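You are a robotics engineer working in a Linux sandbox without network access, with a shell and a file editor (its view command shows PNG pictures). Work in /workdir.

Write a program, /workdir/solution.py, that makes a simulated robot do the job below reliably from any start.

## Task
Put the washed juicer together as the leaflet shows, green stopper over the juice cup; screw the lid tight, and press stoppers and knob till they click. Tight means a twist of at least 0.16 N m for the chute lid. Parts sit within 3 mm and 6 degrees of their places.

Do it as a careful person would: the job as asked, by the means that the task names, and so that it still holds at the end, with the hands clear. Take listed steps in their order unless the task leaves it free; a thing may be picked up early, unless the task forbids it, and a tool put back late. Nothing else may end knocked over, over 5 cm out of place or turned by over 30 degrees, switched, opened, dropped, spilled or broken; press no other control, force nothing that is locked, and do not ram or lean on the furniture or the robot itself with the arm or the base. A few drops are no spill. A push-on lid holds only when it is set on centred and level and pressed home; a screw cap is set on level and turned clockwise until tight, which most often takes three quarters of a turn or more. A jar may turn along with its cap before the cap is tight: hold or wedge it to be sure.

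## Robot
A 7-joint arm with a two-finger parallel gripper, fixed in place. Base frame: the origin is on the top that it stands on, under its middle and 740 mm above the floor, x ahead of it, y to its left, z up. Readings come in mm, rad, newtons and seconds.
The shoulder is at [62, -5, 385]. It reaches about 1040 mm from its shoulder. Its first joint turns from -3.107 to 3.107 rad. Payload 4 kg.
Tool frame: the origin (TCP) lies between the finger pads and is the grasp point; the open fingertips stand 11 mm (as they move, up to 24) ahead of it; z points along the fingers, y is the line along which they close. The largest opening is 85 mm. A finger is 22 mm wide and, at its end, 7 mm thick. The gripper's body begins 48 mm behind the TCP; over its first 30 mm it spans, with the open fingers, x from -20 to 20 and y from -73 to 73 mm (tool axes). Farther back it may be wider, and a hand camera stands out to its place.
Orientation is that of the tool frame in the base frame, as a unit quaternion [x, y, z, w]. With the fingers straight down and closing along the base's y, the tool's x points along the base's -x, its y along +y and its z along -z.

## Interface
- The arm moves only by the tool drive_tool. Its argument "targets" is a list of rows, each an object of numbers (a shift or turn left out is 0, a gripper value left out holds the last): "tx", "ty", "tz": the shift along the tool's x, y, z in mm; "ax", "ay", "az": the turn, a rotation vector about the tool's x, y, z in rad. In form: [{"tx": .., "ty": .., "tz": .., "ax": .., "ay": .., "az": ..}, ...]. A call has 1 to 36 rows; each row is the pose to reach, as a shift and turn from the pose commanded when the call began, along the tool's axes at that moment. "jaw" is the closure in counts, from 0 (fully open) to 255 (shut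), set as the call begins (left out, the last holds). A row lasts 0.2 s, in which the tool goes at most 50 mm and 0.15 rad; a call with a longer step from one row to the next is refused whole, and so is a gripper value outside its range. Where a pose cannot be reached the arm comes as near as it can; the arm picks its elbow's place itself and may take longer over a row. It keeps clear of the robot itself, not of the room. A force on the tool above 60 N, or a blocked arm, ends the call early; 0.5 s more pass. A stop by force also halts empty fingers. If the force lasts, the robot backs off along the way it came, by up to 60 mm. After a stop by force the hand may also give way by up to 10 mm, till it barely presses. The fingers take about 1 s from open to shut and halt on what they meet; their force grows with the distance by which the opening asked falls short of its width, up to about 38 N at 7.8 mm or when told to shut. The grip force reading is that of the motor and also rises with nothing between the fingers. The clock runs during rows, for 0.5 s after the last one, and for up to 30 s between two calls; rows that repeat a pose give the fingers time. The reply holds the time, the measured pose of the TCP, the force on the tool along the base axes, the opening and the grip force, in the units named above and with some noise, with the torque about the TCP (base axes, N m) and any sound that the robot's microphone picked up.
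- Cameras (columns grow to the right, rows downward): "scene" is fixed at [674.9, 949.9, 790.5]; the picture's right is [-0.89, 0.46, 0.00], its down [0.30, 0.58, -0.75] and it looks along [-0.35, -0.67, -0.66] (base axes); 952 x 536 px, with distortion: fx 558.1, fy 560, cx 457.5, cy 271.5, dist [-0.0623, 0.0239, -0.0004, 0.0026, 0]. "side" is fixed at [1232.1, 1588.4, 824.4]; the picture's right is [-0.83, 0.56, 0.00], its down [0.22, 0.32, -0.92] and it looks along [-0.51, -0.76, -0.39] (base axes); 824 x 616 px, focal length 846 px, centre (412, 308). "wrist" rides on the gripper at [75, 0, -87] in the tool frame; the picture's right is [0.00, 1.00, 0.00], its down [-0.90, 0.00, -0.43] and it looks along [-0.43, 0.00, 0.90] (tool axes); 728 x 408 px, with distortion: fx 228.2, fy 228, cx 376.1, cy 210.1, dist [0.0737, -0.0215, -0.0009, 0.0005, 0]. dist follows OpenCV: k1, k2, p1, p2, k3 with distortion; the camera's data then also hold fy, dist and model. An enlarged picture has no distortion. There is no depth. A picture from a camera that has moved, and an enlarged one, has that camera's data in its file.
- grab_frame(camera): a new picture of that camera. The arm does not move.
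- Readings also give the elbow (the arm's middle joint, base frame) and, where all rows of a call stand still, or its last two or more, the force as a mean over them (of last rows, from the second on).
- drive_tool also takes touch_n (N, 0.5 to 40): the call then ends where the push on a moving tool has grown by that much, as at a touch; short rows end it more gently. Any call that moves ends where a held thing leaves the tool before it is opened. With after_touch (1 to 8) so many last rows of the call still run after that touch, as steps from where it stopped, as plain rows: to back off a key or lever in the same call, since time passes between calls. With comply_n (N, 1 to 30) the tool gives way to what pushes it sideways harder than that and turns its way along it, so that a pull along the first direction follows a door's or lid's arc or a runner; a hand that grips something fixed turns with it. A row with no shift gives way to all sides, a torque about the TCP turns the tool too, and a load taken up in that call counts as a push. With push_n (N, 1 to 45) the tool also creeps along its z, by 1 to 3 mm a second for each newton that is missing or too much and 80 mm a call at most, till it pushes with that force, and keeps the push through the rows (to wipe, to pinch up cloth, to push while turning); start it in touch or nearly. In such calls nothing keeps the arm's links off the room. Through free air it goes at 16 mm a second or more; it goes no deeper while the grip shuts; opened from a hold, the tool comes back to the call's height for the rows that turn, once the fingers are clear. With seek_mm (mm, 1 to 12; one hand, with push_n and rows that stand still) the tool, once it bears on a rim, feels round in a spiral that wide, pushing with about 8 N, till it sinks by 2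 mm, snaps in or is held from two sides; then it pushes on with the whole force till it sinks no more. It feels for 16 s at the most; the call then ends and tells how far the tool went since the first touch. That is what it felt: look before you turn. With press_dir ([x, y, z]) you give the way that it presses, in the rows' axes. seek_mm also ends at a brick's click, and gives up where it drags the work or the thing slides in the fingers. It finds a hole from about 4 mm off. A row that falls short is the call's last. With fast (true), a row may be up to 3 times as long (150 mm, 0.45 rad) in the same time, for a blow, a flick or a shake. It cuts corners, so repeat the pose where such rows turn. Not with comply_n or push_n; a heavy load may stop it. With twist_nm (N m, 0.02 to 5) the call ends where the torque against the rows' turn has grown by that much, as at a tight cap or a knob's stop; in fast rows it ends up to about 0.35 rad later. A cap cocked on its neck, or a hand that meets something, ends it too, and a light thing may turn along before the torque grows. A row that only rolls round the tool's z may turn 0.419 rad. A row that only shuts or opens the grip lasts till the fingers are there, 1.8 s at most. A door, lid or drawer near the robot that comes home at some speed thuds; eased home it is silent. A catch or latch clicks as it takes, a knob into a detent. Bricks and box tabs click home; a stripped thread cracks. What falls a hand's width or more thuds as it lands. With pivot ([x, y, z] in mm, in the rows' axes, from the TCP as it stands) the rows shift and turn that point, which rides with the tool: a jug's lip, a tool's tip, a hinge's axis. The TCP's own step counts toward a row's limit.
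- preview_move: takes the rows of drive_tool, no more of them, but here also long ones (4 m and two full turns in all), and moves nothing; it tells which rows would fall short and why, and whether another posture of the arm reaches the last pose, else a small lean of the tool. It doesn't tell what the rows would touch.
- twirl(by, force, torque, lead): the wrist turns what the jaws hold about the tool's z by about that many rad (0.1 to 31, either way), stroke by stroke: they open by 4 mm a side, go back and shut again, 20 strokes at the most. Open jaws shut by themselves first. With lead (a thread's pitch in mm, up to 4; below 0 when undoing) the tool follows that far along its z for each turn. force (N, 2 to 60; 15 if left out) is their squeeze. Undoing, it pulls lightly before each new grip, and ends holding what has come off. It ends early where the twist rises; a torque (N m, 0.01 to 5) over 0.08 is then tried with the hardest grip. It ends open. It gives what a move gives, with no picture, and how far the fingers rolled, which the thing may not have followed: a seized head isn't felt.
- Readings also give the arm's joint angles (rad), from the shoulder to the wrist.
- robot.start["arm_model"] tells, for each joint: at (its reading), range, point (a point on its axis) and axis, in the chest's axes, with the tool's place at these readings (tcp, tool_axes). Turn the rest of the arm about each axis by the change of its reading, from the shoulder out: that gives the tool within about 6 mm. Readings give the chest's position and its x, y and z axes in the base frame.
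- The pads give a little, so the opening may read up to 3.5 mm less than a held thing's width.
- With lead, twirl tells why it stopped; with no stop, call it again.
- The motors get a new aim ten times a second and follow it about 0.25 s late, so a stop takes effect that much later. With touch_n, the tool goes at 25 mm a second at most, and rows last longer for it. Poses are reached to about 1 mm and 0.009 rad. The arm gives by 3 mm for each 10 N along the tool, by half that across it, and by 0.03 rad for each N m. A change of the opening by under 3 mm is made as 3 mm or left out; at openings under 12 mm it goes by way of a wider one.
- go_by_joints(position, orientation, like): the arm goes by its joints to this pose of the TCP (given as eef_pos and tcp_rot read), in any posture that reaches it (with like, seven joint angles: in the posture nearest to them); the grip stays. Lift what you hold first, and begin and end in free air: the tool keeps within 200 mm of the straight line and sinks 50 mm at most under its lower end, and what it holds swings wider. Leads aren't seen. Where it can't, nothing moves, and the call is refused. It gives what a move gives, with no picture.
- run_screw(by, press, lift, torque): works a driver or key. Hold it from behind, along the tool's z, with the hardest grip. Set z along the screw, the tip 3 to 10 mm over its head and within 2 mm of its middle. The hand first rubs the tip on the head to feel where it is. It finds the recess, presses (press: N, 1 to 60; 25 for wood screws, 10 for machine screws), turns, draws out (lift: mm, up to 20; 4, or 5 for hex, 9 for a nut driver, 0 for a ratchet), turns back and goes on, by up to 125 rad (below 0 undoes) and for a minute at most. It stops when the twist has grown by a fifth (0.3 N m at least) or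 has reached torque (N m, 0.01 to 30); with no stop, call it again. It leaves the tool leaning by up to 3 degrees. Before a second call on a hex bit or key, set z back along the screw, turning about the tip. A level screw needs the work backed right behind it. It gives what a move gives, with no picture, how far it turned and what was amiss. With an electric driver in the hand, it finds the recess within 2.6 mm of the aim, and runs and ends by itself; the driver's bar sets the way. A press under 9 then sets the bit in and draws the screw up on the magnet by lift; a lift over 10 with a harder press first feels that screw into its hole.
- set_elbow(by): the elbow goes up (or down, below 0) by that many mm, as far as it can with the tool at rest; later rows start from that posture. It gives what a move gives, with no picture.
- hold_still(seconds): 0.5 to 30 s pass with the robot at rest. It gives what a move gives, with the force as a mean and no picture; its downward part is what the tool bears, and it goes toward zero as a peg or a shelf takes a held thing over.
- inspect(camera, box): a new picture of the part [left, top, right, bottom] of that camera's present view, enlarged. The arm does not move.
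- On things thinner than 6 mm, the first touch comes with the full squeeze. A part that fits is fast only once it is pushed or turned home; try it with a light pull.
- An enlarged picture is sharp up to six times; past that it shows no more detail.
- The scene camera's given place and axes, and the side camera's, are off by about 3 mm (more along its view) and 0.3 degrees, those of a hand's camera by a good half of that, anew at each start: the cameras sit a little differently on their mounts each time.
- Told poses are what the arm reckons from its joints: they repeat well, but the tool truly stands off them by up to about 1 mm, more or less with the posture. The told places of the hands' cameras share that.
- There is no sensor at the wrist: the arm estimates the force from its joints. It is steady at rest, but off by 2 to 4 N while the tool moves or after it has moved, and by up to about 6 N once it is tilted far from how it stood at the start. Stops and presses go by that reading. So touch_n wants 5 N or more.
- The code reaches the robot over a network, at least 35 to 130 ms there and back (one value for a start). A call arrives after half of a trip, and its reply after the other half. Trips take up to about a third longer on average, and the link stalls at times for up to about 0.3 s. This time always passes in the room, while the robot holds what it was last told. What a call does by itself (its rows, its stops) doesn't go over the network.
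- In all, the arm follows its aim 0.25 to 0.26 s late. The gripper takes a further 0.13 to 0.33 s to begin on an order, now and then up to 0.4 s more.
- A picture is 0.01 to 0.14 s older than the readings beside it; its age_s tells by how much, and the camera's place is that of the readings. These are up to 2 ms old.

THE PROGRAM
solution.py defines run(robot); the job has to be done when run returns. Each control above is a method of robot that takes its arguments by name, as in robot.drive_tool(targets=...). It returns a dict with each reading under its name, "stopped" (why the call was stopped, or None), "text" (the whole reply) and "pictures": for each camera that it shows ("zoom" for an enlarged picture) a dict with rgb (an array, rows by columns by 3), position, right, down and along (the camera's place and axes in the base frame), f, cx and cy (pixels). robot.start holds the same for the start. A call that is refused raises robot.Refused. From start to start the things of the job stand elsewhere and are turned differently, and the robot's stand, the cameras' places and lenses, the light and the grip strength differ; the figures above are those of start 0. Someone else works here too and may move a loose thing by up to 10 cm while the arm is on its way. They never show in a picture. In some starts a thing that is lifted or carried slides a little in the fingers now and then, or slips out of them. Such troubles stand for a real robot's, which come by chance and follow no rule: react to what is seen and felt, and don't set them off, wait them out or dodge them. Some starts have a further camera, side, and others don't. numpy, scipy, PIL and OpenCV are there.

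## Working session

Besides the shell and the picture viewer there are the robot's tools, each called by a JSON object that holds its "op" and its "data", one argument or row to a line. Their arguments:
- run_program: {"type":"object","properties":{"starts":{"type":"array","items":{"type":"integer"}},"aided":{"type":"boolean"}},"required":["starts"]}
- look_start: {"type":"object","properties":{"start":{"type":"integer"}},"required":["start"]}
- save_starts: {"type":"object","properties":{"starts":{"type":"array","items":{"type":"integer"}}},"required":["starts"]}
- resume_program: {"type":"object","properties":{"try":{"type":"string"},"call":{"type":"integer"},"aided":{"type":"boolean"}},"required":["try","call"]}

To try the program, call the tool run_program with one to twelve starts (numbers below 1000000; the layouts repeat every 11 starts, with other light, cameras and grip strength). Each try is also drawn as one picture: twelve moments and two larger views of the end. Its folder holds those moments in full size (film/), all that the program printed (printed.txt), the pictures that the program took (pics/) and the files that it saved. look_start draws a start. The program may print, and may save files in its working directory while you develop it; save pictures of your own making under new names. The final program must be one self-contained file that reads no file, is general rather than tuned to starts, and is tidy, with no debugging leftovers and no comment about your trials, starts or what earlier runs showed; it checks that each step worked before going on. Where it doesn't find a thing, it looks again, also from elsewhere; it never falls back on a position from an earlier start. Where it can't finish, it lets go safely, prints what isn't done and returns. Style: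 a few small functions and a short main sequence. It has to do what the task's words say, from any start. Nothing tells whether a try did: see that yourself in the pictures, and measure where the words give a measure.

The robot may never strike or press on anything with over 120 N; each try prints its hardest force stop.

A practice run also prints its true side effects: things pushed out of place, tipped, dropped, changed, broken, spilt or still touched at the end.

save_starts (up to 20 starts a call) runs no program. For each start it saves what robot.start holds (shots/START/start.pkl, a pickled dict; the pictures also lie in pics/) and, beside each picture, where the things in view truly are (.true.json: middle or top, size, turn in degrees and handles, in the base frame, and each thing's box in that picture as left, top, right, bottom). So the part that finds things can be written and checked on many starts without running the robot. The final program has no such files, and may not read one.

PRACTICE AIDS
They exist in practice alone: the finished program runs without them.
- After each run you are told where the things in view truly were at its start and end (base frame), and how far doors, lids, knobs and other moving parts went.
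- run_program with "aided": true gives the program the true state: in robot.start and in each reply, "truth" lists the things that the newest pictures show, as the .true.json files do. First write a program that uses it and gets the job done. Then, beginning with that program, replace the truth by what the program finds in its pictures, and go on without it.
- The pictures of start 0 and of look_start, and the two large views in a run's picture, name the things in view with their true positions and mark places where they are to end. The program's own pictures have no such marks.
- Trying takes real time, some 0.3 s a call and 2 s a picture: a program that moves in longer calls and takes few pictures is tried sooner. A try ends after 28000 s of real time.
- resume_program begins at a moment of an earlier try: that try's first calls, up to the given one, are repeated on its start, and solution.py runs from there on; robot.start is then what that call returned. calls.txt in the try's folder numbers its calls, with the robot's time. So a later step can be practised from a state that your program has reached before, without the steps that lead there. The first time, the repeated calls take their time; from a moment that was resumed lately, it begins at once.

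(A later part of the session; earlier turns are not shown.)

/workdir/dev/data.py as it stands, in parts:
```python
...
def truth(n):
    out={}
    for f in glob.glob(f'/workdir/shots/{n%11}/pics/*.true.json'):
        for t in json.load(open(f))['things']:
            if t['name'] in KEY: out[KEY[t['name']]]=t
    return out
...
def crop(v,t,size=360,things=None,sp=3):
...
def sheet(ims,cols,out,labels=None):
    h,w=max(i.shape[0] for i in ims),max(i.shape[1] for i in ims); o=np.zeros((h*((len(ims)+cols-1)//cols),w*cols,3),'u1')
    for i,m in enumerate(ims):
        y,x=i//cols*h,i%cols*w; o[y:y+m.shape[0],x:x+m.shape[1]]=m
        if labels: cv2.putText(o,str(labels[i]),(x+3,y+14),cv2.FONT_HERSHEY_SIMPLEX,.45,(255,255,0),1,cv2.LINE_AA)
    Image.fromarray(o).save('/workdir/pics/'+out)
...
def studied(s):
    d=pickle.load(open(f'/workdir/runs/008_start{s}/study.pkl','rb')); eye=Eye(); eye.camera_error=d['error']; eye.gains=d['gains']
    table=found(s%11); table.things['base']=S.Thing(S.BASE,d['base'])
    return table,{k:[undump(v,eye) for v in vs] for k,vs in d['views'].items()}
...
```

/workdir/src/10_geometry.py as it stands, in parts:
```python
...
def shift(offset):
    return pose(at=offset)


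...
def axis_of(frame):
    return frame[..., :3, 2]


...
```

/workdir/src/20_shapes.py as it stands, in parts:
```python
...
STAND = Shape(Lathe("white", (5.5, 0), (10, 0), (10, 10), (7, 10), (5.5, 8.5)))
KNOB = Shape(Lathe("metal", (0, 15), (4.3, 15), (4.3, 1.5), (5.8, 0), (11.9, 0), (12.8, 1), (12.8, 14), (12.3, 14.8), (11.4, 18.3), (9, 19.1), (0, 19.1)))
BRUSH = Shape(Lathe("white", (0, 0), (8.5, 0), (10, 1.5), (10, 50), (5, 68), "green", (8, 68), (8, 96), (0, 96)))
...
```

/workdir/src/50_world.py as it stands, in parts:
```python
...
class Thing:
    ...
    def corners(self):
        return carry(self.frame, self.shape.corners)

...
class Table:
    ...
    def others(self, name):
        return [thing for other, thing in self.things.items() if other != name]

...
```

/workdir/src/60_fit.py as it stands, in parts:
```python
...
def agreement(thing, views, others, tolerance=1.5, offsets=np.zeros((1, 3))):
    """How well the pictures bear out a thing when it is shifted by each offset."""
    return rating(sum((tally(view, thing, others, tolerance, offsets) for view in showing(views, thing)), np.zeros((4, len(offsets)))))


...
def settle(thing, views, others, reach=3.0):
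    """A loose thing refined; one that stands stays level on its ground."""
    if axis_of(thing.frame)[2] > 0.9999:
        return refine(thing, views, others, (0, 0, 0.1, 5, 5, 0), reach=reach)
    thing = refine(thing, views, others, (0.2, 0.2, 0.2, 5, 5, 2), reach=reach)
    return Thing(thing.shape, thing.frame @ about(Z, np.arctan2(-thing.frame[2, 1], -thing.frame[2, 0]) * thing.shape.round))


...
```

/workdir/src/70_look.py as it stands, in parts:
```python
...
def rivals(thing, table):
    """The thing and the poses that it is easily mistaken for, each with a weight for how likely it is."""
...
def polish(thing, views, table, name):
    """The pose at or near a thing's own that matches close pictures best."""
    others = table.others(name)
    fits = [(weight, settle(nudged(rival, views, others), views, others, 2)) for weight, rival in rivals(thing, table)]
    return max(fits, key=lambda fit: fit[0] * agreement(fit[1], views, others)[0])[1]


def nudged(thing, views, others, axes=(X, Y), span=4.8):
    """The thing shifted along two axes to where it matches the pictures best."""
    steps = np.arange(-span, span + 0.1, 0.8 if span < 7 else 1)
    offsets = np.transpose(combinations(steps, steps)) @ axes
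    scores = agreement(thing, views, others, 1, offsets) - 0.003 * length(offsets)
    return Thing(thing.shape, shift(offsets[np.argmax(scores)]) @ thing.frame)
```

```bash
cd /workdir; cat src/80_handle.py; cat dev/tail_log.py dev/t_cached.py dev/t_all.py dev/t_x.py dev/lg.sh
```

```text
# ---------------------------------------------------------------- picking up and putting down

def missing(thing, view, others):
    tallies = tally(view, thing, others, 2.5, np.zeros((1, 3)))[:, 0]
    whole = thing.shape.edges(carry(inverse(thing.frame), place_of(view.camera)))[2].sum()
    return tallies[1] > 0.4 * whole and rating(tallies) < 0.22


def check_surroundings(arm, table, centre):
    """Looks round a place for loose parts that are not where they were, and finds them again."""
    nearby = {name: thing for name, thing in table.things.items()
              if name in PARTS and name not in table.fitted and length(thing.middle - centre) < 230}
    view = arm.picture(centre + 200 * np.array([X, Y, -X, -Y]))
    doubtful = [name for name, thing in nearby.items() if missing(thing, view, table.others(name))]
    gone = [name for name in doubtful if missing(nearby[name], arm.picture(ball(nearby[name], 15)), table.others(name))]
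    log('doubtful', doubtful, gone)  #dev
    if gone:
        look_again(arm, table, gone)
        raise Trouble("the " + " and the ".join(gone) + " had moved")


def pick_up(arm, table, name, hold, views):
    """Closes on a part, after a last look from just before it. Returns a picture of it in the fingers."""
    part, thing, others = PARTS[name], table.things[name], table.others(name)
    travel(arm, table, thing.frame @ hold @ shift(-Z * BACK_OFF), opened(part), [thing.frame @ hold, shift(Z * 50) @ thing.frame @ hold])
    check_surroundings(arm, table, thing.middle)
    view = arm.picture(ball(thing, 15))
    thing = table.things[name] = settle(thing, views + [view], others, 1.5)
    log('before', name, agreement(thing, [view], others), thing.middle, axis_of(thing.frame))  #dev
    if missing(thing, view, others):
        raise Trouble("it has moved")
    grasp = thing.frame @ hold
    arm.home_in(grasp @ shift(-Z * BACK_OFF))
    arm.glide(grasp, touch_n=9)
    if arm.stopped:
        raise Trouble("the fingers met something")
    arm.home_in(grasp)
    arm.set_jaw(part.width - part.squeeze)
    if not max(1.2, part.width - 5.5) < arm.opening < part.width + 3:
        raise Trouble(f"the fingers closed to {arm.opening} mm")
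    held = inverse(arm.tool) @ thing.frame
    arm.load = Thing(thing.shape, shift(Y * (inverse(hold) - held)[1, 3]) @ held)
    del table.things[name]
    return arm.picture(ball(thing, 15))


def seen_in_hand(view, load, pads, swings):
    """How well a picture shows the load, and where in the tool's frame, if it may have slid and swung between the pads."""
    tool, best = view.told @ inverse(CAMERA), (0, None)
    for angle in swings:
        guess = Thing(load.shape, tool @ pads @ about(Y, angle) @ inverse(pads) @ load.frame)
        guess = refine(guess, [view], [], (0.005, 0.05, 0.005, 0.6, 0.3, 2), tool @ pads, 1.5)
        score = agreement(guess, [view], [], 1)[0]
        best = (score, inverse(tool) @ guess.frame) if score > 1.07 * best[0] else best
    return best


def check_load(arm, name, first_view):
    """Compares how the part sits in the fingers with how it sat at first, since it may have slid or swung."""
    view = arm.picture(ball(Thing(arm.load.shape, arm.tool @ arm.load.frame), 15))
    pads = shift(Z * (tip_reach(PARTS[name].width) - 8)) @ about(Y, np.arctan2(-arm.tool[2, 0], -arm.tool[2, 2]))
    (was, before), (score, after) = seen_in_hand(first_view, arm.load, pads, [0]), seen_in_hand(view, arm.load, pads, [0])
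    slide = inverse(pads) @ after @ inverse(before) @ pads  #dev
    log('load', name, round(was, 2), round(score, 2), 'moved', place_of(slide), turn_of(slide) * 57.3)  #dev
    keep('load', name=name, load=arm.load.frame, first=dump(first_view), now=dump(view), error=arm.camera_error, gains=arm.gains)  #dev


def entry_height(table, shape, goal):
    """How far above its goal a part that comes straight down first nears anything."""
    lifts = np.arange(0, 100, 2.0)
    gaps = table.clearance(shift(np.outer(lifts, Z)) @ goal, (shape.corners, np.zeros(len(shape.corners))))
    return lifts[gaps < 4].max(initial=0)


def put_down(arm, table, name, goal, first_view):
    """Carries the part in the fingers over its goal and lowers it until it bears."""
    entry, seated = entry_height(table, SHAPES[name], goal), goal @ inverse(arm.load.frame)
    arm.follow(np.array([arm.tool, shift(Z * 50) @ arm.tool]))
    travel(arm, table, shift(Z * (entry + 20)) @ seated, onward=[seated, seated @ shift(-Z * BACK_OFF)])
    check_load(arm, name, first_view)
    seated = goal @ inverse(arm.load.frame)
    arm.home_in(shift(Z * (entry + 3)) @ seated)
    arm.glide(shift(-Z * PARTS[name].overshoot) @ seated, step=4, touch_n=7)
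    log('down', name, 'entry', entry, 'off', place_of(arm.tool) - place_of(seated))  #dev
    if arm.tool[2, 3] > seated[2, 3] + 3 and PARTS[name].overshoot > 0:
        arm.drive(np.array([arm.tool] * 4), push_n=8, seek_mm=4, press_dir=(-arm.tool[2, :3]).tolist())
        log('sought', name, 'off', place_of(arm.tool) - place_of(seated))  #dev
    if arm.tool[2, 3] > seated[2, 3] + 6:
        raise Trouble("it does not go in")


def let_go(arm, table, name):
    """Opens the fingers and backs off."""
    if arm.load:
        table.things[name], arm.load = Thing(arm.load.shape, arm.tool @ arm.load.frame), None
    arm.set_jaw(max(released(PARTS[name]), arm.opening))
    arm.glide(within_reach(arm.tool @ shift(-Z * BACK_OFF)))


def move_part(arm, table, name, hold, goal, views):
    """Takes a part to a goal, or back to where it was if it does not go there."""
    origin = table.things[name].frame
    first_view = pick_up(arm, table, name, hold, views)
    try:
        put_down(arm, table, name, goal, first_view)
    except Trouble:
        if arm.load:
            put_down(arm, table, name, origin, first_view)
        raise


def press(arm, table, name):
    """Presses a part home with the shut fingers."""
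    thing = table.things[name]
    azimuth, lean, roll = combinations(full_turn(8), [0, 0.15, 0.3], full_turn(12))
    tools = (shift(carry(thing.frame, Z * thing.shape.height)) @ about(Z, azimuth) @ about(Y, np.pi + lean) @ about(Z, roll + azimuth)
             @ shift(-Z * tip_reach(0)))
    on_top = tools[np.argmin(awkwardness(table, tools, 0, 0, name) + 10 * lean + postures(tools, arm.joints)[1])]
    travel(arm, table, shift(Z * 25) @ on_top, 0, [on_top])
    arm.set_jaw(0)
    arm.glide(shift(-Z * 25) @ on_top, step=3, touch_n=35)
    log('pressed', name, place_of(arm.tool) - place_of(on_top))  #dev
    arm.glide(shift(Z * 40) @ on_top)


def goal_of(table, name):
    return table.things[PARTS[name].on].frame @ shift(PARTS[name].at)


def in_place(table, name, views):
    """Whether a part sits where it belongs. If so, its height and level are taken from there."""
    thing, goal = table.things[name], goal_of(table, name)
    if length(place_of(thing.frame) - place_of(goal)) > 12:
        return False
    thing = refine(thing, views, table.others(name), (0.05, 0.05, 0.05, 3, 3, 3), reach=2.5)
    off = inverse(goal) @ thing.frame
    log('measured', name, agreement(thing, views, table.others(name)), place_of(off), turn_of(off) * 57.3, 'tilt', angle_between(axis_of(off), Z) * 57.3)  #dev
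    if length(place_of(off)[:2]) > 2.8 or abs(off[2, 3]) > 3 or angle_between(axis_of(off), Z) > 0.08:
        return False
    level = Thing(thing.shape, goal @ pose(Z * turn_of(off)[2] * (not thing.shape.round), place_of(off) * [1, 1, 0]))
    table.things[name] = settle(level, views, table.others(name), 1.5)
    return True


def face_robot(table, name):
    thing = table.things[name]
    if name == "seal" and axis_of(thing.frame) @ (2 * Z + unit((SHOULDER - thing.middle) * [1, 1, 0])) < 0:
        table.things[name] = Thing(thing.shape, thing.frame @ pose(X * np.pi, Z * thing.shape.height))


def fit_part(arm, table, name):
    """Brings a part to its place, by way of the mat if it has to be taken anew."""
    for _ in range(8):
        try:
            views = study(arm, table, name)
            face_robot(table, name)
            if in_place(table, name, views):
                table.fitted.append(name)
                if PARTS[name].finish == "press":
                    press(arm, table, name)
                return
            hold, goal, final = plan(table, name, goal_of(table, name))
            move_part(arm, table, name, hold, goal, views)
            if final and PARTS[name].finish == "screw":
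                arm.call("twirl", by=12, force=25, torque=0.25, lead=3)
            let_go(arm, table, name)
            if final:
                table.things[name] = Thing(SHAPES[name], goal)
        except Trouble as trouble:
            print(f"{name}: {trouble}")
            log(f"TROUBLE {name}: {trouble}")  #dev
            let_go(arm, table, name)
            if name not in table.things:
                look_again(arm, table, [name])
    raise Trouble(f"the {name} is not in place")

# ---- dev
import pickle, time, os
def log(*x):
    with open('log.txt','a') as f: print(*x,file=f)
np.set_printoptions(suppress=True,precision=2,linewidth=200)
def dump(v): return dict(rgb=v.rgb,f=v.f,centre=v.centre,told=v.told,opening=v.opening)
_kept=[0]
def keep(kind,**d):
    _kept[0]+=1; pickle.dump(d,open(f'{kind}_{_kept[0]:02d}.pkl','wb')); log('kept',f'{kind}_{_kept[0]:02d}')
def brief(t):
    t=t.replace('\n',' | ')+' |'
    for k in ('elbow','chest position','chest axes',"joints allow a turn about the tool's z of",'tcp_rot'): t=re.sub(r'\| '+k+r': [^|]*','',t)
    for a,b in (('eef_pos','p'),('joint angles','q'),('grip_width','w'),('gripper_force','gf'),('torque','T'),('mean force','mF'),('force: ','F: '),(': ',' '),
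                ("; the commanded pose now lies on the row's line, as far along as the tool got",''),('the force on the tool changed by as much as was asked','TOUCH')): t=t.replace(a,b)
    return t
KEY={'clear juice cup':'juice cup','black pulp cup':'pulp cup','green froth sieve':'sieve','juicer drum':'drum','orange shaft seal':'seal','grey wiper frame':'wiper','mesh strainer':'strainer','brown auger':'auger','red hopper':'hopper','black pusher':'pusher','mesh brush':'brush','green juice stopper':'green stopper','yellow pulp stopper':'yellow stopper','chute lid':'lid','speed knob':'knob','juicer motor base':'base'}
class Spy:
    def __init__(s,r): s.r=r; s.start=r.start; s.Refused=r.Refused; s.n=0; s.watch=None; s.arm=None
    def resumed(s):
        s.start=dict(s.start); s.start.update({k:v for k,v in s.r.hold_still(seconds=.5).items() if k!='pictures'}); s.start['pictures']=s.r.grab_frame(camera='wrist')['pictures']; return s
    def __getattr__(s,k):
        def f(**kw):
            s.n+=1
            try: r=getattr(s.r,k)(**kw)
            except s.r.Refused as e:
                log(f'#{s.n} {k} REFUSED',e); raise
            o={a:(len(b) if a=='targets' else np.round(b,2) if a=='press_dir' else b) for a,b in kw.items() if a not in('position','orientation','like','camera')}
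            extra=''
            if 'eef_pos' not in r and 'heard' in r['text']: log('SOUND',r['text'][:300])
            for t in r.get('truth') or []:
                if KEY.get(t['name'])==s.watch and k in('inspect','grab_frame'):
                    extra=f"TRUE {t['centre']} tilt {t['tilt']} yaw {t['yaw']}"
                    if s.arm and s.arm.load: extra+=f" true-believed in tool {carry(inverse(s.arm.tool),np.array(t['centre']))-s.arm.load.middle} tilt {57.3*angle_between(axis_of(s.arm.tool@s.arm.load.frame),Z):.1f}"
            log(f'#{s.n}',k[:5],*[f'{a}={b}' for a,b in o.items()],brief(r['text']) if 'eef_pos' in r and k!='preview_move' else r['text'][:150].replace('\n',' ') if k=='preview_move' else '',extra)
            return r
        return f
def outside(robot,point,half=60,camera='scene'):
    p=robot.grab_frame(camera=camera)['pictures'][camera]; v=View(p); c=v.project(np.array(point,float)); h=half*v.scale(np.array(point,float))
    k=p['rgb'].shape[1]/p['rgb'].shape[0]
    return robot.inspect(camera=camera,box=[int(c[0]-h*k),int(c[1]-h),int(c[0]+h*k),int(c[1]+h)])
def save_state(arm,table,name):
    pickle.dump(dict(error=arm.camera_error,gains=arm.gains,mat=table.mat,half=table.half,frames={k:t.frame for k,t in table.things.items()},fitted=table.fitted,call=arm.robot.n),open(f'state_{name}.pkl','wb'))
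    log('STATE',name,'call',arm.robot.n,'cpu',round(time.process_time()))
def restore(robot,path):
    r=Spy(robot).resumed(); arm=Arm(r); r.arm=arm; st=pickle.load(open(path,'rb')); arm.camera_error=st['error']; arm.gains=st['gains']
    table=Table(st['mat'],st.get('half',np.array([450.,180]))); table.things={k:Thing(SHAPES[k],f) for k,f in st['frames'].items()}; table.fitted=st['fitted']
    return arm,table
import json,glob
def layout_of(robot):
    h=[t for t in robot.start['truth'] if 'auger' in t['name'] or 'hopper' in t['name']][0]
    for n in range(11):
        for t in json.load(open(f'/workdir/shots/{n}/pics/000_scene.true.json'))['things']:
            if t['name']==h['name'] and length(np.subtract(t['centre'],h['centre']))<2: return n
def cached_table(robot,arm):
    n=layout_of(robot); mat,half,F=pickle.load(open(f'/workdir/tmp/found{n}.pkl','rb'))
    table=Table(F['base']@shift((0,-50,-12)),np.array([450.,180])); table.things={k:Thing(SHAPES[k],f) for k,f in F.items()}
    j=table.things['juice cup']
    if j.frame[2,2]<0: table.things['juice cup']=Thing(j.shape,shift(np.r_[j.middle[:2],12]))
    views=survey(arm,table,[-200,200]); balance_colours(arm,table,views); calibrate(arm,table,views)
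    log('layout',n,'cam',place_of(arm.camera_error),turn_of(arm.camera_error)*1e3,arm.gains)
    return table
def run(robot):
    arm=Arm(Spy(robot)); table=cached_table(robot,arm)
    try:
        for name in PARTS:
            log('=====',name); fit_part(arm,table,name)
            pickle.dump(dict(error=arm.camera_error,gains=arm.gains,mat=table.mat,frames={k:t.frame for k,t in table.things.items()},fitted=table.fitted,call=arm.robot.n),open(f'state_{name}.pkl','wb'))
    except Trouble as t: print(t)
def run(robot):
    arm,table=restore(robot,'/workdir/runs/009_start15/state_drum.pkl'); r=arm.robot; r.watch='yellow stopper'
    drum=table.things['base'].frame@shift((0,0,115.5))@about(Z,.015)
    span=85.;phi=np.arccos((81**2+50.4**2-(span-2)**2)/(2*81*50.4))
    B=carry(drum,np.array([-81,0,50.5])); A=carry(drum,np.array([-50.4*np.cos(phi),-50.4*np.sin(phi),55.7]))
    y=unit(A-B); z=unit(-Z+y*y[2]); toA=y
    if y@arm.tool[:3,1]<0: y=-y
    T=np.eye(4); T[:3,:3]=np.c_[np.cross(y,z),y,z]; T[:3,3]=B+toA*(42.5-4)-z*tip_reach(span)
    arm.glide(shift(Z*30)@arm.tool); arm.set_jaw(span); arm.glide(shift(Z*25)@T); arm.home_in(shift(Z*2)@T)
    log('T',place_of(T)); c=B+[0,0,-5]; look=lambda: arm.picture(c+40*np.vstack([np.eye(3),-np.eye(3)]))
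    look()
    for i in range(12):
        step=(place_of(T)-place_of(arm.tool))*[1.5,1.5,0]-Z*np.clip((52-arm.force[2])/3,0,2.5)
        arm.drive(np.array([shift(step)@arm.tool]*3))
        if 'heard' in arm.text: break
        if i%2==1: look()
    look()
    arm.glide(shift(Z*45)@arm.tool); look()
#!/bin/bash
sed 's/| q [^|]*//; s/| mF [^|]*//; s/inspe box=[^]]*]/pic/; s/press_dir=[^]]*]//; s/drive targets=/d/; s/ t [0-9.]* |//; s/fast=[A-Za-z]*//' | cut -c1-${1:-200}
```

```bash
cd /workdir; cat dev/data.py dev/q3.py dev/p3.py dev/p5.py dev/p6.py; ls runs | tail -30; ls tmp | head -50
```

```text
import sys,glob,json,pickle,re,numpy as np,cv2,importlib,os,types
from PIL import Image
np.set_printoptions(suppress=True,precision=2,linewidth=200)
def load():
    m=types.ModuleType('S'); sys.modules['S']=m
    src=''.join(open(f).read() for f in sorted(glob.glob('/workdir/src/*.py')))
    open('/workdir/tmp/S_%d.py'%os.getuid(),'w').write(src)
    exec(compile(src,'/workdir/tmp/S_%d.py'%os.getuid(),'exec'),m.__dict__); return m
S=load(); S.log=lambda *a: None
KEY={'clear juice cup':'juice cup','black pulp cup':'pulp cup','green froth sieve':'sieve','juicer drum':'drum','orange shaft seal':'seal','grey wiper frame':'wiper','mesh strainer':'strainer','brown auger':'auger','red hopper':'hopper','black pusher':'pusher','mesh brush':'brush','green juice stopper':'green stopper','yellow pulp stopper':'yellow stopper','chute lid':'lid','speed knob':'knob','juicer motor base':'base'}
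def truth(n):
    out={}
    for f in glob.glob(f'/workdir/shots/{n%11}/pics/*.true.json'):
        for t in json.load(open(f))['things']:
            if t['name'] in KEY: out[KEY[t['name']]]=t
    return out
class Eye:
    def __init__(s): s.camera_error=np.eye(4); s.opening=85.; s.gains=np.ones(3)
def pic(f):
    p=json.load(open(f[:-4]+'.json')); p['rgb']=np.array(Image.open(f).convert('RGB')); return p
def views(run,eye=None,pat='*_zoom.png'):
    eye=eye or Eye()
    return [S.View(pic(f),eye) for f in sorted(glob.glob(f'{run}/pics/{pat}'))]
def survey(n):
    return views(f'/workdir/runs/007_start{n+11}')
def draw(v,things,scale=2,sp=1.5,img=None):
    im=cv2.resize(v.rgb,None,fx=scale,fy=scale,interpolation=cv2.INTER_CUBIC) if img is None else img
    for t in things:
        p,_,w=t.shape.edges(S.carry(S.inverse(t.frame),S.place_of(v.camera)))
        for (x,y),k in zip((v.project(S.carry(t.frame,p))+.5)*scale-.5,w):
            if abs(x)<5000 and abs(y)<5000: cv2.circle(im,(int(round(x*16)),int(round(y*16))),10,(255,0,255) if k>.5 else (0,255,255),-1,cv2.LINE_AA,4)
    return im
def crop(v,t,size=360,things=None,sp=3):
    c=v.project(t.middle); r=max(np.abs(v.project(S.carry(t.frame,t.shape.corners))-c).max()*1.15,10)
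    k=size/2/r; M=np.array([[k,0,size/2-k*c[0]],[0,k,size/2-k*c[1]]])
    im=cv2.warpAffine(v.rgb,M,(size,size),flags=cv2.INTER_CUBIC)
    for u in things if things is not None else [t]:
        p,_,w=u.shape.edges(S.carry(S.inverse(u.frame),S.place_of(v.camera)))
        for (x,y),q in zip(v.project(S.carry(u.frame,p))*k+M[:,2],w):
            if abs(x)<5000 and abs(y)<5000: cv2.circle(im,(int(round(x*16)),int(round(y*16))),12,(255,0,255) if q>.5 else (0,255,255),-1,cv2.LINE_AA,4)
    return im
def sheet(ims,cols,out,labels=None):
    h,w=max(i.shape[0] for i in ims),max(i.shape[1] for i in ims); o=np.zeros((h*((len(ims)+cols-1)//cols),w*cols,3),'u1')
    for i,m in enumerate(ims):
        y,x=i//cols*h,i%cols*w; o[y:y+m.shape[0],x:x+m.shape[1]]=m
        if labels: cv2.putText(o,str(labels[i]),(x+3,y+14),cv2.FONT_HERSHEY_SIMPLEX,.45,(255,255,0),1,cv2.LINE_AA)
    Image.fromarray(o).save('/workdir/pics/'+out)
def undump(d,eye):
    v=S.View.__new__(S.View); v.__dict__.update(d); v.arm=eye; v.size=np.array(v.rgb.shape[1::-1]); return v
def found(n):
    mat,half,F=pickle.load(open(f'/workdir/tmp/found{n}.pkl','rb'))
    table=S.Table(F['base']@S.shift((0,-50,-12)),np.array([450.,180])); table.things={k:S.Thing(S.SHAPES[k],f) for k,f in F.items()}
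    j=table.things['juice cup']
    if j.frame[2,2]<0: table.things['juice cup']=S.Thing(j.shape,S.shift(np.r_[j.middle[:2],12]))
    return table
def studied(s):
    d=pickle.load(open(f'/workdir/runs/008_start{s}/study.pkl','rb')); eye=Eye(); eye.camera_error=d['error']; eye.gains=d['gains']
    table=found(s%11); table.things['base']=S.Thing(S.BASE,d['base'])
    return table,{k:[undump(v,eye) for v in vs] for k,vs in d['views'].items()}
def err(t,th):
    if t is None or th is None: return ''
    c=S.carry(th.frame,th.shape.corners); tilt=np.degrees(S.angle_between(S.axis_of(th.frame),S.Z))
    mid=th.middle; e=mid-t['centre']
    bad=S.length(e[:2])>1.8 or abs(e[2])>2 or abs(tilt-t['tilt'])>3
    return f"e {e.round(1)} tilt {tilt:.0f}/{t['tilt']} low {c[:,2].min():.1f}"+(' BAD' if bad else '')
from data import *
from S import *
ims=[]
for s in (22,29,24):
    table,V=studied(s); t=table.things['knob']
    t=polish(t,V['knob'],table,'knob'); print(s,truth(s)['knob'],t.middle,axis_of(t.frame))
    for v in V['knob']: ims+= [crop(v,t,380,[]),crop(v,t,380)]
sheet(ims,4,'a.png')
from data import *
import time
from multiprocessing import Pool
def setup(n):
    vs=survey(n)[:10]; arm=vs[0].arm
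    table=S.Table(*S.find_mat(S.View(pic(f'/workdir/runs/007_start{n+11}/pics/000_scene.png'))))
    x,y=S.combinations(np.linspace(-1,1,60),np.linspace(-1,1,24)); P=S.carry(table.mat,np.c_[x*table.half[0],y*table.half[1],0*x+12])
    c=np.vstack([S.sample(v.rgb,v.project(P)[v.holds(v.project(P))]) for v in vs])
    arm.gains=S.MAT_COLOUR/np.percentile(c,60,0)
    return vs,table
def err(t,th):
    if t is None or th is None: return ''
    c=S.carry(th.frame,th.shape.corners); tilt=np.degrees(S.angle_between(S.axis_of(th.frame),S.Z))
    mid=th.middle; e=mid-t['centre']
    bad=S.length(e)>4.5 or abs(tilt-t['tilt'])>8
    return f"e {e.round(1)} tilt {tilt:.0f}/{t['tilt']} low {c[:,2].min():.1f}"+(' BAD' if bad else '')
def one(n):
    cv2.setNumThreads(1)
    vs,table=setup(n); T=truth(n); out=[]
    for k in S.SHAPES:
        t0=time.time(); sc,th=S.search(k,vs,table)
        if th: table.things[k]=th
        if k=='base':
            table.things[k]=th=S.refine(th,vs,[],(0,0,.1,5,5,0),camera_slack=(.003,)*3+(1.5,)*3); S.trace_mat(table,vs); print(n,'mat',table.half,S.carry(S.inverse(th.frame),S.place_of(table.mat)),np.degrees(S.turn_of(S.inverse(th.frame)@table.mat)[2]))
        print(f"{n} {k:15} {sc:.2f} {time.time()-t0:.1f}s {err(T.get(k),th) or (th and S.carry(S.inverse(table.things['base'].frame),th.middle))}",flush=True)
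    pickle.dump((table.mat,table.half,{k:t.frame for k,t in table.things.items()}),open(f'/workdir/tmp/found{n}.pkl','wb'))
    return out
if __name__=='__main__':
    with Pool(2) as p:
        for o in p.imap(one,[int(a) for a in sys.argv[1:]]): print('\n'.join(o),flush=True)
from data import *
import time
from multiprocessing import Pool
def one(s):
    cv2.setNumThreads(1)
    table,V=studied(s); T=truth(s); out=[]; ims=[]; lab=[]
    for k in S.PARTS:
        t0=time.time(); th=table.things[k]; vs=V[k]; o=table.others(k)
        th=S.polish(th,vs,table,k) if hasattr(S,'polish') else S.settle(S.nudged(th,vs,o),vs,o,2)
        out.append(f"{s} {k:15} {[round(float(S.agreement(th,[v],o)[0]),2) for v in vs]} {time.time()-t0:.1f}s {err(T.get(k),th)}")
        ims+=[crop(v,th,250) for v in vs]; lab+=[k]*2
    sheet(ims,6,f'st{s}.png',lab)
    return out
if __name__=='__main__':
    with Pool(2) as p:
        for o in p.imap(one,[int(a) for a in sys.argv[1:]]): print('\n'.join(o),flush=True)
from data import *
import time
from multiprocessing import Pool
def one(n):
    cv2.setNumThreads(1)
    table=found(n); out=[]
    for k,t in table.things.items():
        if 'stopper' in k and abs(t.frame[2,2])<.4:
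            a=S.unit(S.axis_of(t.frame)*[1,1,0]); table.things[k]=S.Thing(t.shape,S.pose(np.cross(S.Z,a)*np.pi/2,np.r_[t.middle[:2],21])@S.shift(-t.shape.middle))
    for k in S.PARTS:
        for it in range(4):
            t0=time.time(); L=[]; S.log=lambda *a: L.append(' '.join(str(x) for x in a[2:]))
            goal=S.goal_of(table,k)
            if k=='seal':
                t=table.things[k]
                if S.axis_of(t.frame)@(2*S.Z+S.unit((S.SHOULDER-t.middle)*[1,1,0]))<0: table.things[k]=S.Thing(t.shape,t.frame@S.pose(S.X*np.pi,S.Z*20))
            try: hold,fr,final=S.plan(table,k,goal)
            except S.Trouble as t: out.append(f'{n} {k} TROUBLE {t} {L}'); fr,final=goal,True
            else:
                a=table.things[k].frame@hold; b=fr@hold
                d=lambda t: round(float(np.degrees(S.angle_between(S.axis_of(t),-S.Z))))
                out.append(f"{n} {k:15} {time.time()-t0:.1f}s {'' if final else 'REST'} lean {d(hold)} pick {d(a)} place {d(b)} {L}")
            table.things[k]=S.Thing(S.SHAPES[k],fr)
            if final: break
    return out
if __name__=='__main__':
    with Pool(2) as p:
        for o in p.imap(one,[int(a) for a in sys.argv[1:]]): print('\n'.join(o),flush=True)
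007_start15
007_start16
007_start17
007_start18
007_start19
007_start20
007_start21
008_start22
008_start24
008_start25
008_start26
008_start29
008_start30
009_start11
009_start13
009_start15
010_start0
011_start15
012_start15
013_start15
014_start13
015_start12
015_start13
015_start14
015_start16
015_start17
015_start18
016_start15
017_start15
018_start15
S_1000.py
found0.pkl
found1.pkl
found10.pkl
found2.pkl
found3.pkl
found4.pkl
found5.pkl
found6.pkl
found7.pkl
found8.pkl
found9.pkl
log.txt
p3.txt
plan.txt
survey.pkl
```

View /workdir/start0/pics/000_scene.png

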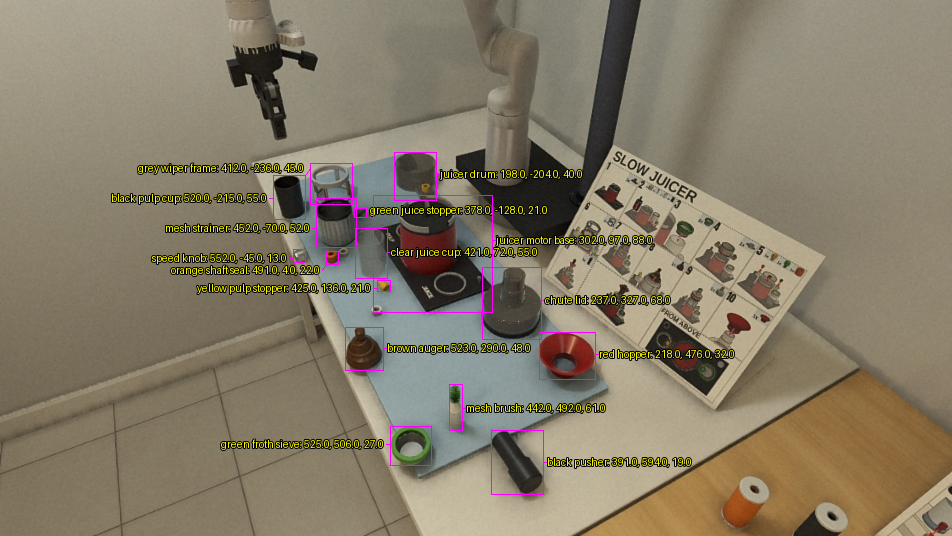

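```bash
cd /workdir; grep -h twirl runs/015_start1[4678]/log.txt | cut -c1-700 | head -3; grep -h -o 'heard[^|]*' runs/01[58]*/log.txt | sort | uniq -c; grep -h -o 'stopped[^|]*' runs/015*/log.txt | cut -c1-130| sort | uniq -c | sort -rn | head; grep -h '^load\|^down\|^sought' runs/015_start13/log.txt | cut -c1-130 | head -50
```

```text
#219 twirl by=12 force=25 torque=0.25 lead=3 t 340.6 | p [352.3, 248.3, 279.2] | F [-0.3, -1.1, -0.3] | mF [0.4, -1.1, -0.2] | T [0.13, 0.04, -0.03] | w 60.7 | gf 0.2 | q [1.292, 0.405, 0.792, 1.913, -0.335, 0.976, -0.915] | fingers rolled 6.021 | strokes 5 | stopped the twist at the wrist rose to the T asked for | 
#284 twirl by=12 force=25 torque=0.25 lead=3 t 507.6 | p [351.5, 248.3, 284.8] | F [0.1, -1.2, 0.6] | mF [0.07, -1.3, 0.76] | T [0.09, 0.04, -0.05] | w 60.7 | gf 0.1 | q [1.267, 0.374, 0.75, 1.922, -0.309, 0.963, -0.768] | fingers rolled 2.88 | strokes 4 | stopped the twist at the wrist rose to the T asked for | 
#314 twirl by=12 force=25 torque=0.25 lead=3 t 592.6 | p [353.4, 248.0, 287.7] | F [-0.4, -1.4, 0.1] | mF [-0.39, -1.42, 0.15] | T [0.19, -0.02, 0.02] | w 60.7 | gf 0.1 | q [1.204, 0.358, 0.667, 1.908, -0.267, 0.965, -1.176] | fingers rolled 3.159 | strokes 4 | stopped the twist at the wrist rose to the T asked for | 
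      2 heard snap 
      1 heard thud 
     23 stopped the twist at the wrist rose to the T asked for 
     18 stopped in row 5 TOUCH 
     13 stopped in row 6 TOUCH 
     10 stopped in row 7 TOUCH 
      6 stopped in row 4 it sank and bears again, or is held from two sides; the commanded pose is now the measured one 
      4 stopped in row 4 TOUCH 
      4 stopped in row 17 TOUCH 
      3 stopped in row 20 TOUCH 
      3 stopped in row 12 TOUCH 
      2 stopped in row 3 TOUCH 
load yellow stopper 0.48 0.4 moved [ 0.29  0.04 -1.32] [-0.    0.36  0.  ]
down yellow stopper entry 12.0 off [0.46 0.58 0.97]
```

```bash
cd /workdir; for f in runs/009* runs/014* runs/015*; do echo $f $(grep -c . $f/log.txt) $(grep '^=====' $f/log.txt | cut -c7- | tr '\n' ',') $(grep -c 'heard snap' $f/log.txt); done; grep -h -B3 -A2 '^pressed knob' runs/009_start13/log.txt runs/014*/log.txt | dev/lg.sh 220; grep -h '^load\|^down\|^sought' runs/015_start12/log.txt  runs/015_start14/log.txt| cut -c1-130 | head -40
```

```text
runs/009_start11 339 knob,brush,juice cup,pulp cup,sieve,drum,yellow stopper, 1
runs/009_start13 326 knob,brush,juice cup,pulp cup,sieve,drum,yellow stopper, 1
runs/009_start15 493 knob,brush,juice cup,pulp cup,sieve,drum,yellow stopper,green stopper, 1
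runs/014_start13 17 1
runs/015_start12 322 yellow stopper, 0
runs/015_start13 169 yellow stopper, 1
runs/015_start14 562 drum,seal,wiper,strainer,auger,lid, 0
runs/015_start16 556 drum,seal,wiper,strainer,auger,lid, 0
runs/015_start17 606 drum,seal,wiper,strainer,auger,lid, 0
runs/015_start18 607 drum,seal,wiper,strainer,auger,lid, 0
#39 d1  p [246.9, 268.1, 93.0] | F [1.3, -1.5, 1.0] | T [0.29, 0.08, -0.01] | w 0.0 | gf 34.3 |
#40 d1 jaw=255 p [246.7, 267.8, 92.4] | F [1.1, -0.3, 0.7] | T [0.11, 0.05, -0.01] | w 0.0 | gf 34.3 |
#41 d18 touch_n=35 p [247.6, 268.3, 64.9] | F [1.5, 0.0, 3.3] | T [0.03, 0.19, 0.03] | w 0.0 | gf 33.2 | heard snap | stopped in row 16 the force on the tool changed by as much as was asked; the commanded pose now lies o
pressed knob [ 0.11  0.17 -2.73]
#42 d2 p [247.8, 268.1, 107.7] | F [0.4, -0.7, -1.5] | T [0.11, -0.01, 0.01] | w 0.0 | gf 34.7 |
#43 d9  p [276.6, 268.3, 168.9] | F [-1.0, -0.8, 0.1] | T [0.07, -0.08, -0.07] | w 0.0 | gf 34.5 |
load yellow stopper 0.36 0.39 moved [-0.01 -0.01  0.01] [ 0.   -0.06 -0.  ]
down yellow stopper entry 2.0 off [-0.24 -0.52  1.61]
load yellow stopper 0.37 0.37 moved [-0.01  0.02  0.06] [-0.   -0.02  0.  ]
down yellow stopper entry 2.0 off [-0.    0.23  1.61]
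load yellow stopper 0.39 0.39 moved [-0.01 -0.02  0.04] [ 0. -0. -0.]
down yellow stopper entry 2.0 off [0.22 0.54 0.69]
load yellow stopper 0.38 0.39 moved [-0.02  0.02  0.02] [-0.   -0.05  0.  ]
down yellow stopper entry 2.0 off [ 0.26 -0.05  0.99]
load yellow stopper 0.37 0.39 moved [-0.01 -0.    0.04] [ 0.   -0.05  0.  ]
down yellow stopper entry 2.0 off [0.04 0.89 1.39]
load yellow stopper 0.37 0.37 moved [-0.    0.01  0.03] [-0.   -0.01  0.  ]
down yellow stopper entry 2.0 off [ 0.45 -0.21  1.62]
load yellow stopper 0.34 0.36 moved [-0.    0.02  0.  ] [-0.   -0.11  0.  ]
down yellow stopper entry 2.0 off [0.06 0.09 1.3 ]
load yellow stopper 0.36 0.36 moved [-0.   -0.02  0.05] [ 0.   -0.01 -0.  ]
down yellow stopper entry 2.0 off [ 0.64 -0.53  1.05]
load drum 0.4 0.38 moved [-0.39 -0.02 -0.08] [ 0.05  0.13 -0.08]
down drum entry 14.0 off [-0.46 -0.17 -0.4 ]
load seal 0.45 0.47 moved [-0.03  0.    0.08] [-0.  0.  0.]
down seal entry 36.0 off [0.56 0.45 0.3 ]
load wiper 0.56 0.61 moved [ 0.   -0.01  0.13] [ 0.   -0.05 -0.  ]
down wiper entry 54.0 off [0.07 0.15 0.4 ]
load strainer 0.69 0.62 moved [-0.07  0.01  0.11] [-0.    0.21 -0.  ]
down strainer entry 68.0 off [-0.36  0.32  0.  ]
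load auger 0.42 0.47 moved [ 0.    0.   -0.24] [0.01 0.09 0.  ]
down auger entry 60.0 off [-0.29 -0.2  -0.9 ]
load lid 0.61 0.65 moved [-0.    0.01  0.16] [-0.04  0.03  0.  ]
down lid entry 10.0 off [-0.56  0.59 -0.5 ]
load lid 0.44 0.48 moved [0.   0.06 0.24] [-0.06 -0.15  0.  ]
down lid entry 10.0 off [0.96 0.48 6.84]
sought lid off [0.36 4.98 6.44]
load lid 0.44 0.53 moved [0.27 0.   1.9 ] [-0.05 -0.24 -0.  ]
down lid entry 14.0 off [0.48 0.68 8.4 ]
sought lid off [ 0.28  2.78 -0.3 ]
load lid 0.61 0.61 moved [-0.02  0.01  0.1 ] [-0.04  0.34  0.  ]
down lid entry 10.0 off [-0.02 -0.6   4.03]
sought lid off [-3.62  1.5   3.83]
load lid 0.45 0.44 moved [ 0.    0.02 -0.02] [ 0.   -0.03 -0.  ]
down lid entry 10.0 off [0.17 0.22 6.29]
sought lid off [0.37 4.42 5.99]
```

```bash
cd /workdir; export OMP_NUM_THREADS=1 OPENBLAS_NUM_THREADS=1
sed -i 's/(12.8, 14), (12.3, 14.8), (11.4, 18.3), (9, 19.1), (0, 19.1))/(12.8, 14), (12.3, 14.5), (11.2, 18.7), (0, 18.9))/' src/20_shapes.py
cat > dev/q3.py <<'E'
from data import *
from S import *
ims=[];lab=[]
for s in (22,29):
    table,V=studied(s); t=table.things['knob']; vs=V['knob']; o=table.others('knob'); print(s,truth(s)['knob'])
    for w,r in rivals(t,table):
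        for ds in (0,-4,4):
            f=settle(nudged(Thing(r.shape,r.frame@shift(Z*ds)),vs,o),vs,o,2); print(w,ds,agreement(f,vs,o),agreement(f,vs,o,.5),f.middle,axis_of(f.frame),f.corners[:,2].min())
    t=polish(t,vs,table,'knob')
    for v in vs: ims+= [crop(v,t,380,[]),crop(v,t,380)]
sheet(ims,4,'a.png')
E
cd dev; timeout 300 python3 q3.py
```

```text
22 {'name': 'speed knob', 'centre': [552.0, -45.0, 13.0], 'size': [25.0, 25.0, 19.0], 'yaw': 96.0, 'tilt': 90, 'foot_top_z': [-5.0, 30.0], 'box': [293, 249, 305, 262]}
1.0 0 [0.62] [0.41] [550.05 -46.36  12.69] [-0.97 -0.15 -0.2 ] -0.7513318517987084
1.0 -4 [0.62] [0.42] [549.92 -46.35  12.78] [-0.97 -0.15 -0.18] -0.636019868090532
1.0 4 [0.62] [0.43] [549.44 -46.51  12.5 ] [-0.98 -0.11 -0.16] -0.8558620130973296
1.0 0 [0.6] [0.4] [550.87 -46.36  12.98] [0.97 0.12 0.2 ] -1.277030509341536
1.0 -4 [0.62] [0.39] [549.98 -46.41  12.82] [0.97 0.13 0.19] -1.3651185621937039
1.0 4 [0.64] [0.57] [552.64 -46.18  12.88] [1.   0.07 0.02] -0.06246056150231105
1.0 0 [0.64] [0.5] [547.92 -46.49  12.76] [-1.   -0.05  0.  ] -0.05657239625706545
1.0 -4 [0.64] [0.5] [547.92 -46.49  12.76] [-1.   -0.05  0.  ] -0.06363716530727359
1.0 4 [0.64] [0.5] [547.92 -46.49  12.76] [-1.   -0.05  0.  ] -0.05608536214066717
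1.0 0 [0.53] [0.31] [547.71 -46.33  13.03] [-0.88 -0.12 -0.46] -1.1743671366167838
1.0 -4 [0.54] [0.3] [547.91 -47.76  14.72] [-0.89 -0.1  -0.44] 0.5843673259651325
1.0 4 [0.52] [0.29] [546.38 -46.25  11.76] [-0.92 -0.03 -0.39] -2.157386283756548
29 {'name': 'speed knob', 'centre': [539.0, -302.0, 15.0], 'size': [25.0, 25.0, 19.0], 'yaw': 87.0, 'tilt': 35, 'foot_top_z': [-3.0, 33.0], 'box': [320, 301, 338, 319]}
1.0 0 [0.58] [0.53] [ 538.64 -301.91   14.95] [ 0.42 -0.39  0.82] 0.3834856529882833
1.0 -4 [0.58] [0.52] [ 538.65 -301.91   14.83] [ 0.42 -0.39  0.82] 0.2473031187269905
1.0 4 [0.58] [0.53] [ 538.63 -301.92   15.06] [ 0.42 -0.39  0.82] 0.49122090217770165
1.0 0 [0.49] [0.36] [ 538.   -301.67   14.12] [-0.36  0.44 -0.82] 0.11144016010410951
1.0 -4 [0.48] [0.32] [ 538.12 -300.17   15.22] [-0.46  0.19 -0.87] 1.6225103792939422
1.0 4 [0.5] [0.33] [ 537.57 -301.25   13.14] [-0.37  0.38 -0.85] -0.6484579532668491
1.0 0 [0.58] [0.53] [ 538.63 -301.94   14.98] [ 0.41 -0.39  0.82] 0.458582635234583
1.0 -4 [0.47] [0.35] [ 537.47 -303.66   11.92] [ 0.4  -0.36  0.84] -2.4348938630411725
1.0 4 [0.58] [0.52] [ 538.65 -301.95   15.17] [ 0.41 -0.37  0.83] 0.7035498317370878
1.0 0 [0.58] [0.51] [ 538.6  -301.94   14.92] [ 0.45 -0.41  0.79] 0.18144295480837336
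1.0 -4 [0.58] [0.51] [ 538.63 -301.95   14.84] [ 0.45 -0.41  0.79] 0.08307031880198856
1.0 4 [0.57] [0.5] [ 538.59 -301.93   15.02] [ 0.45 -0.42  0.79] 0.2564168684383912
```

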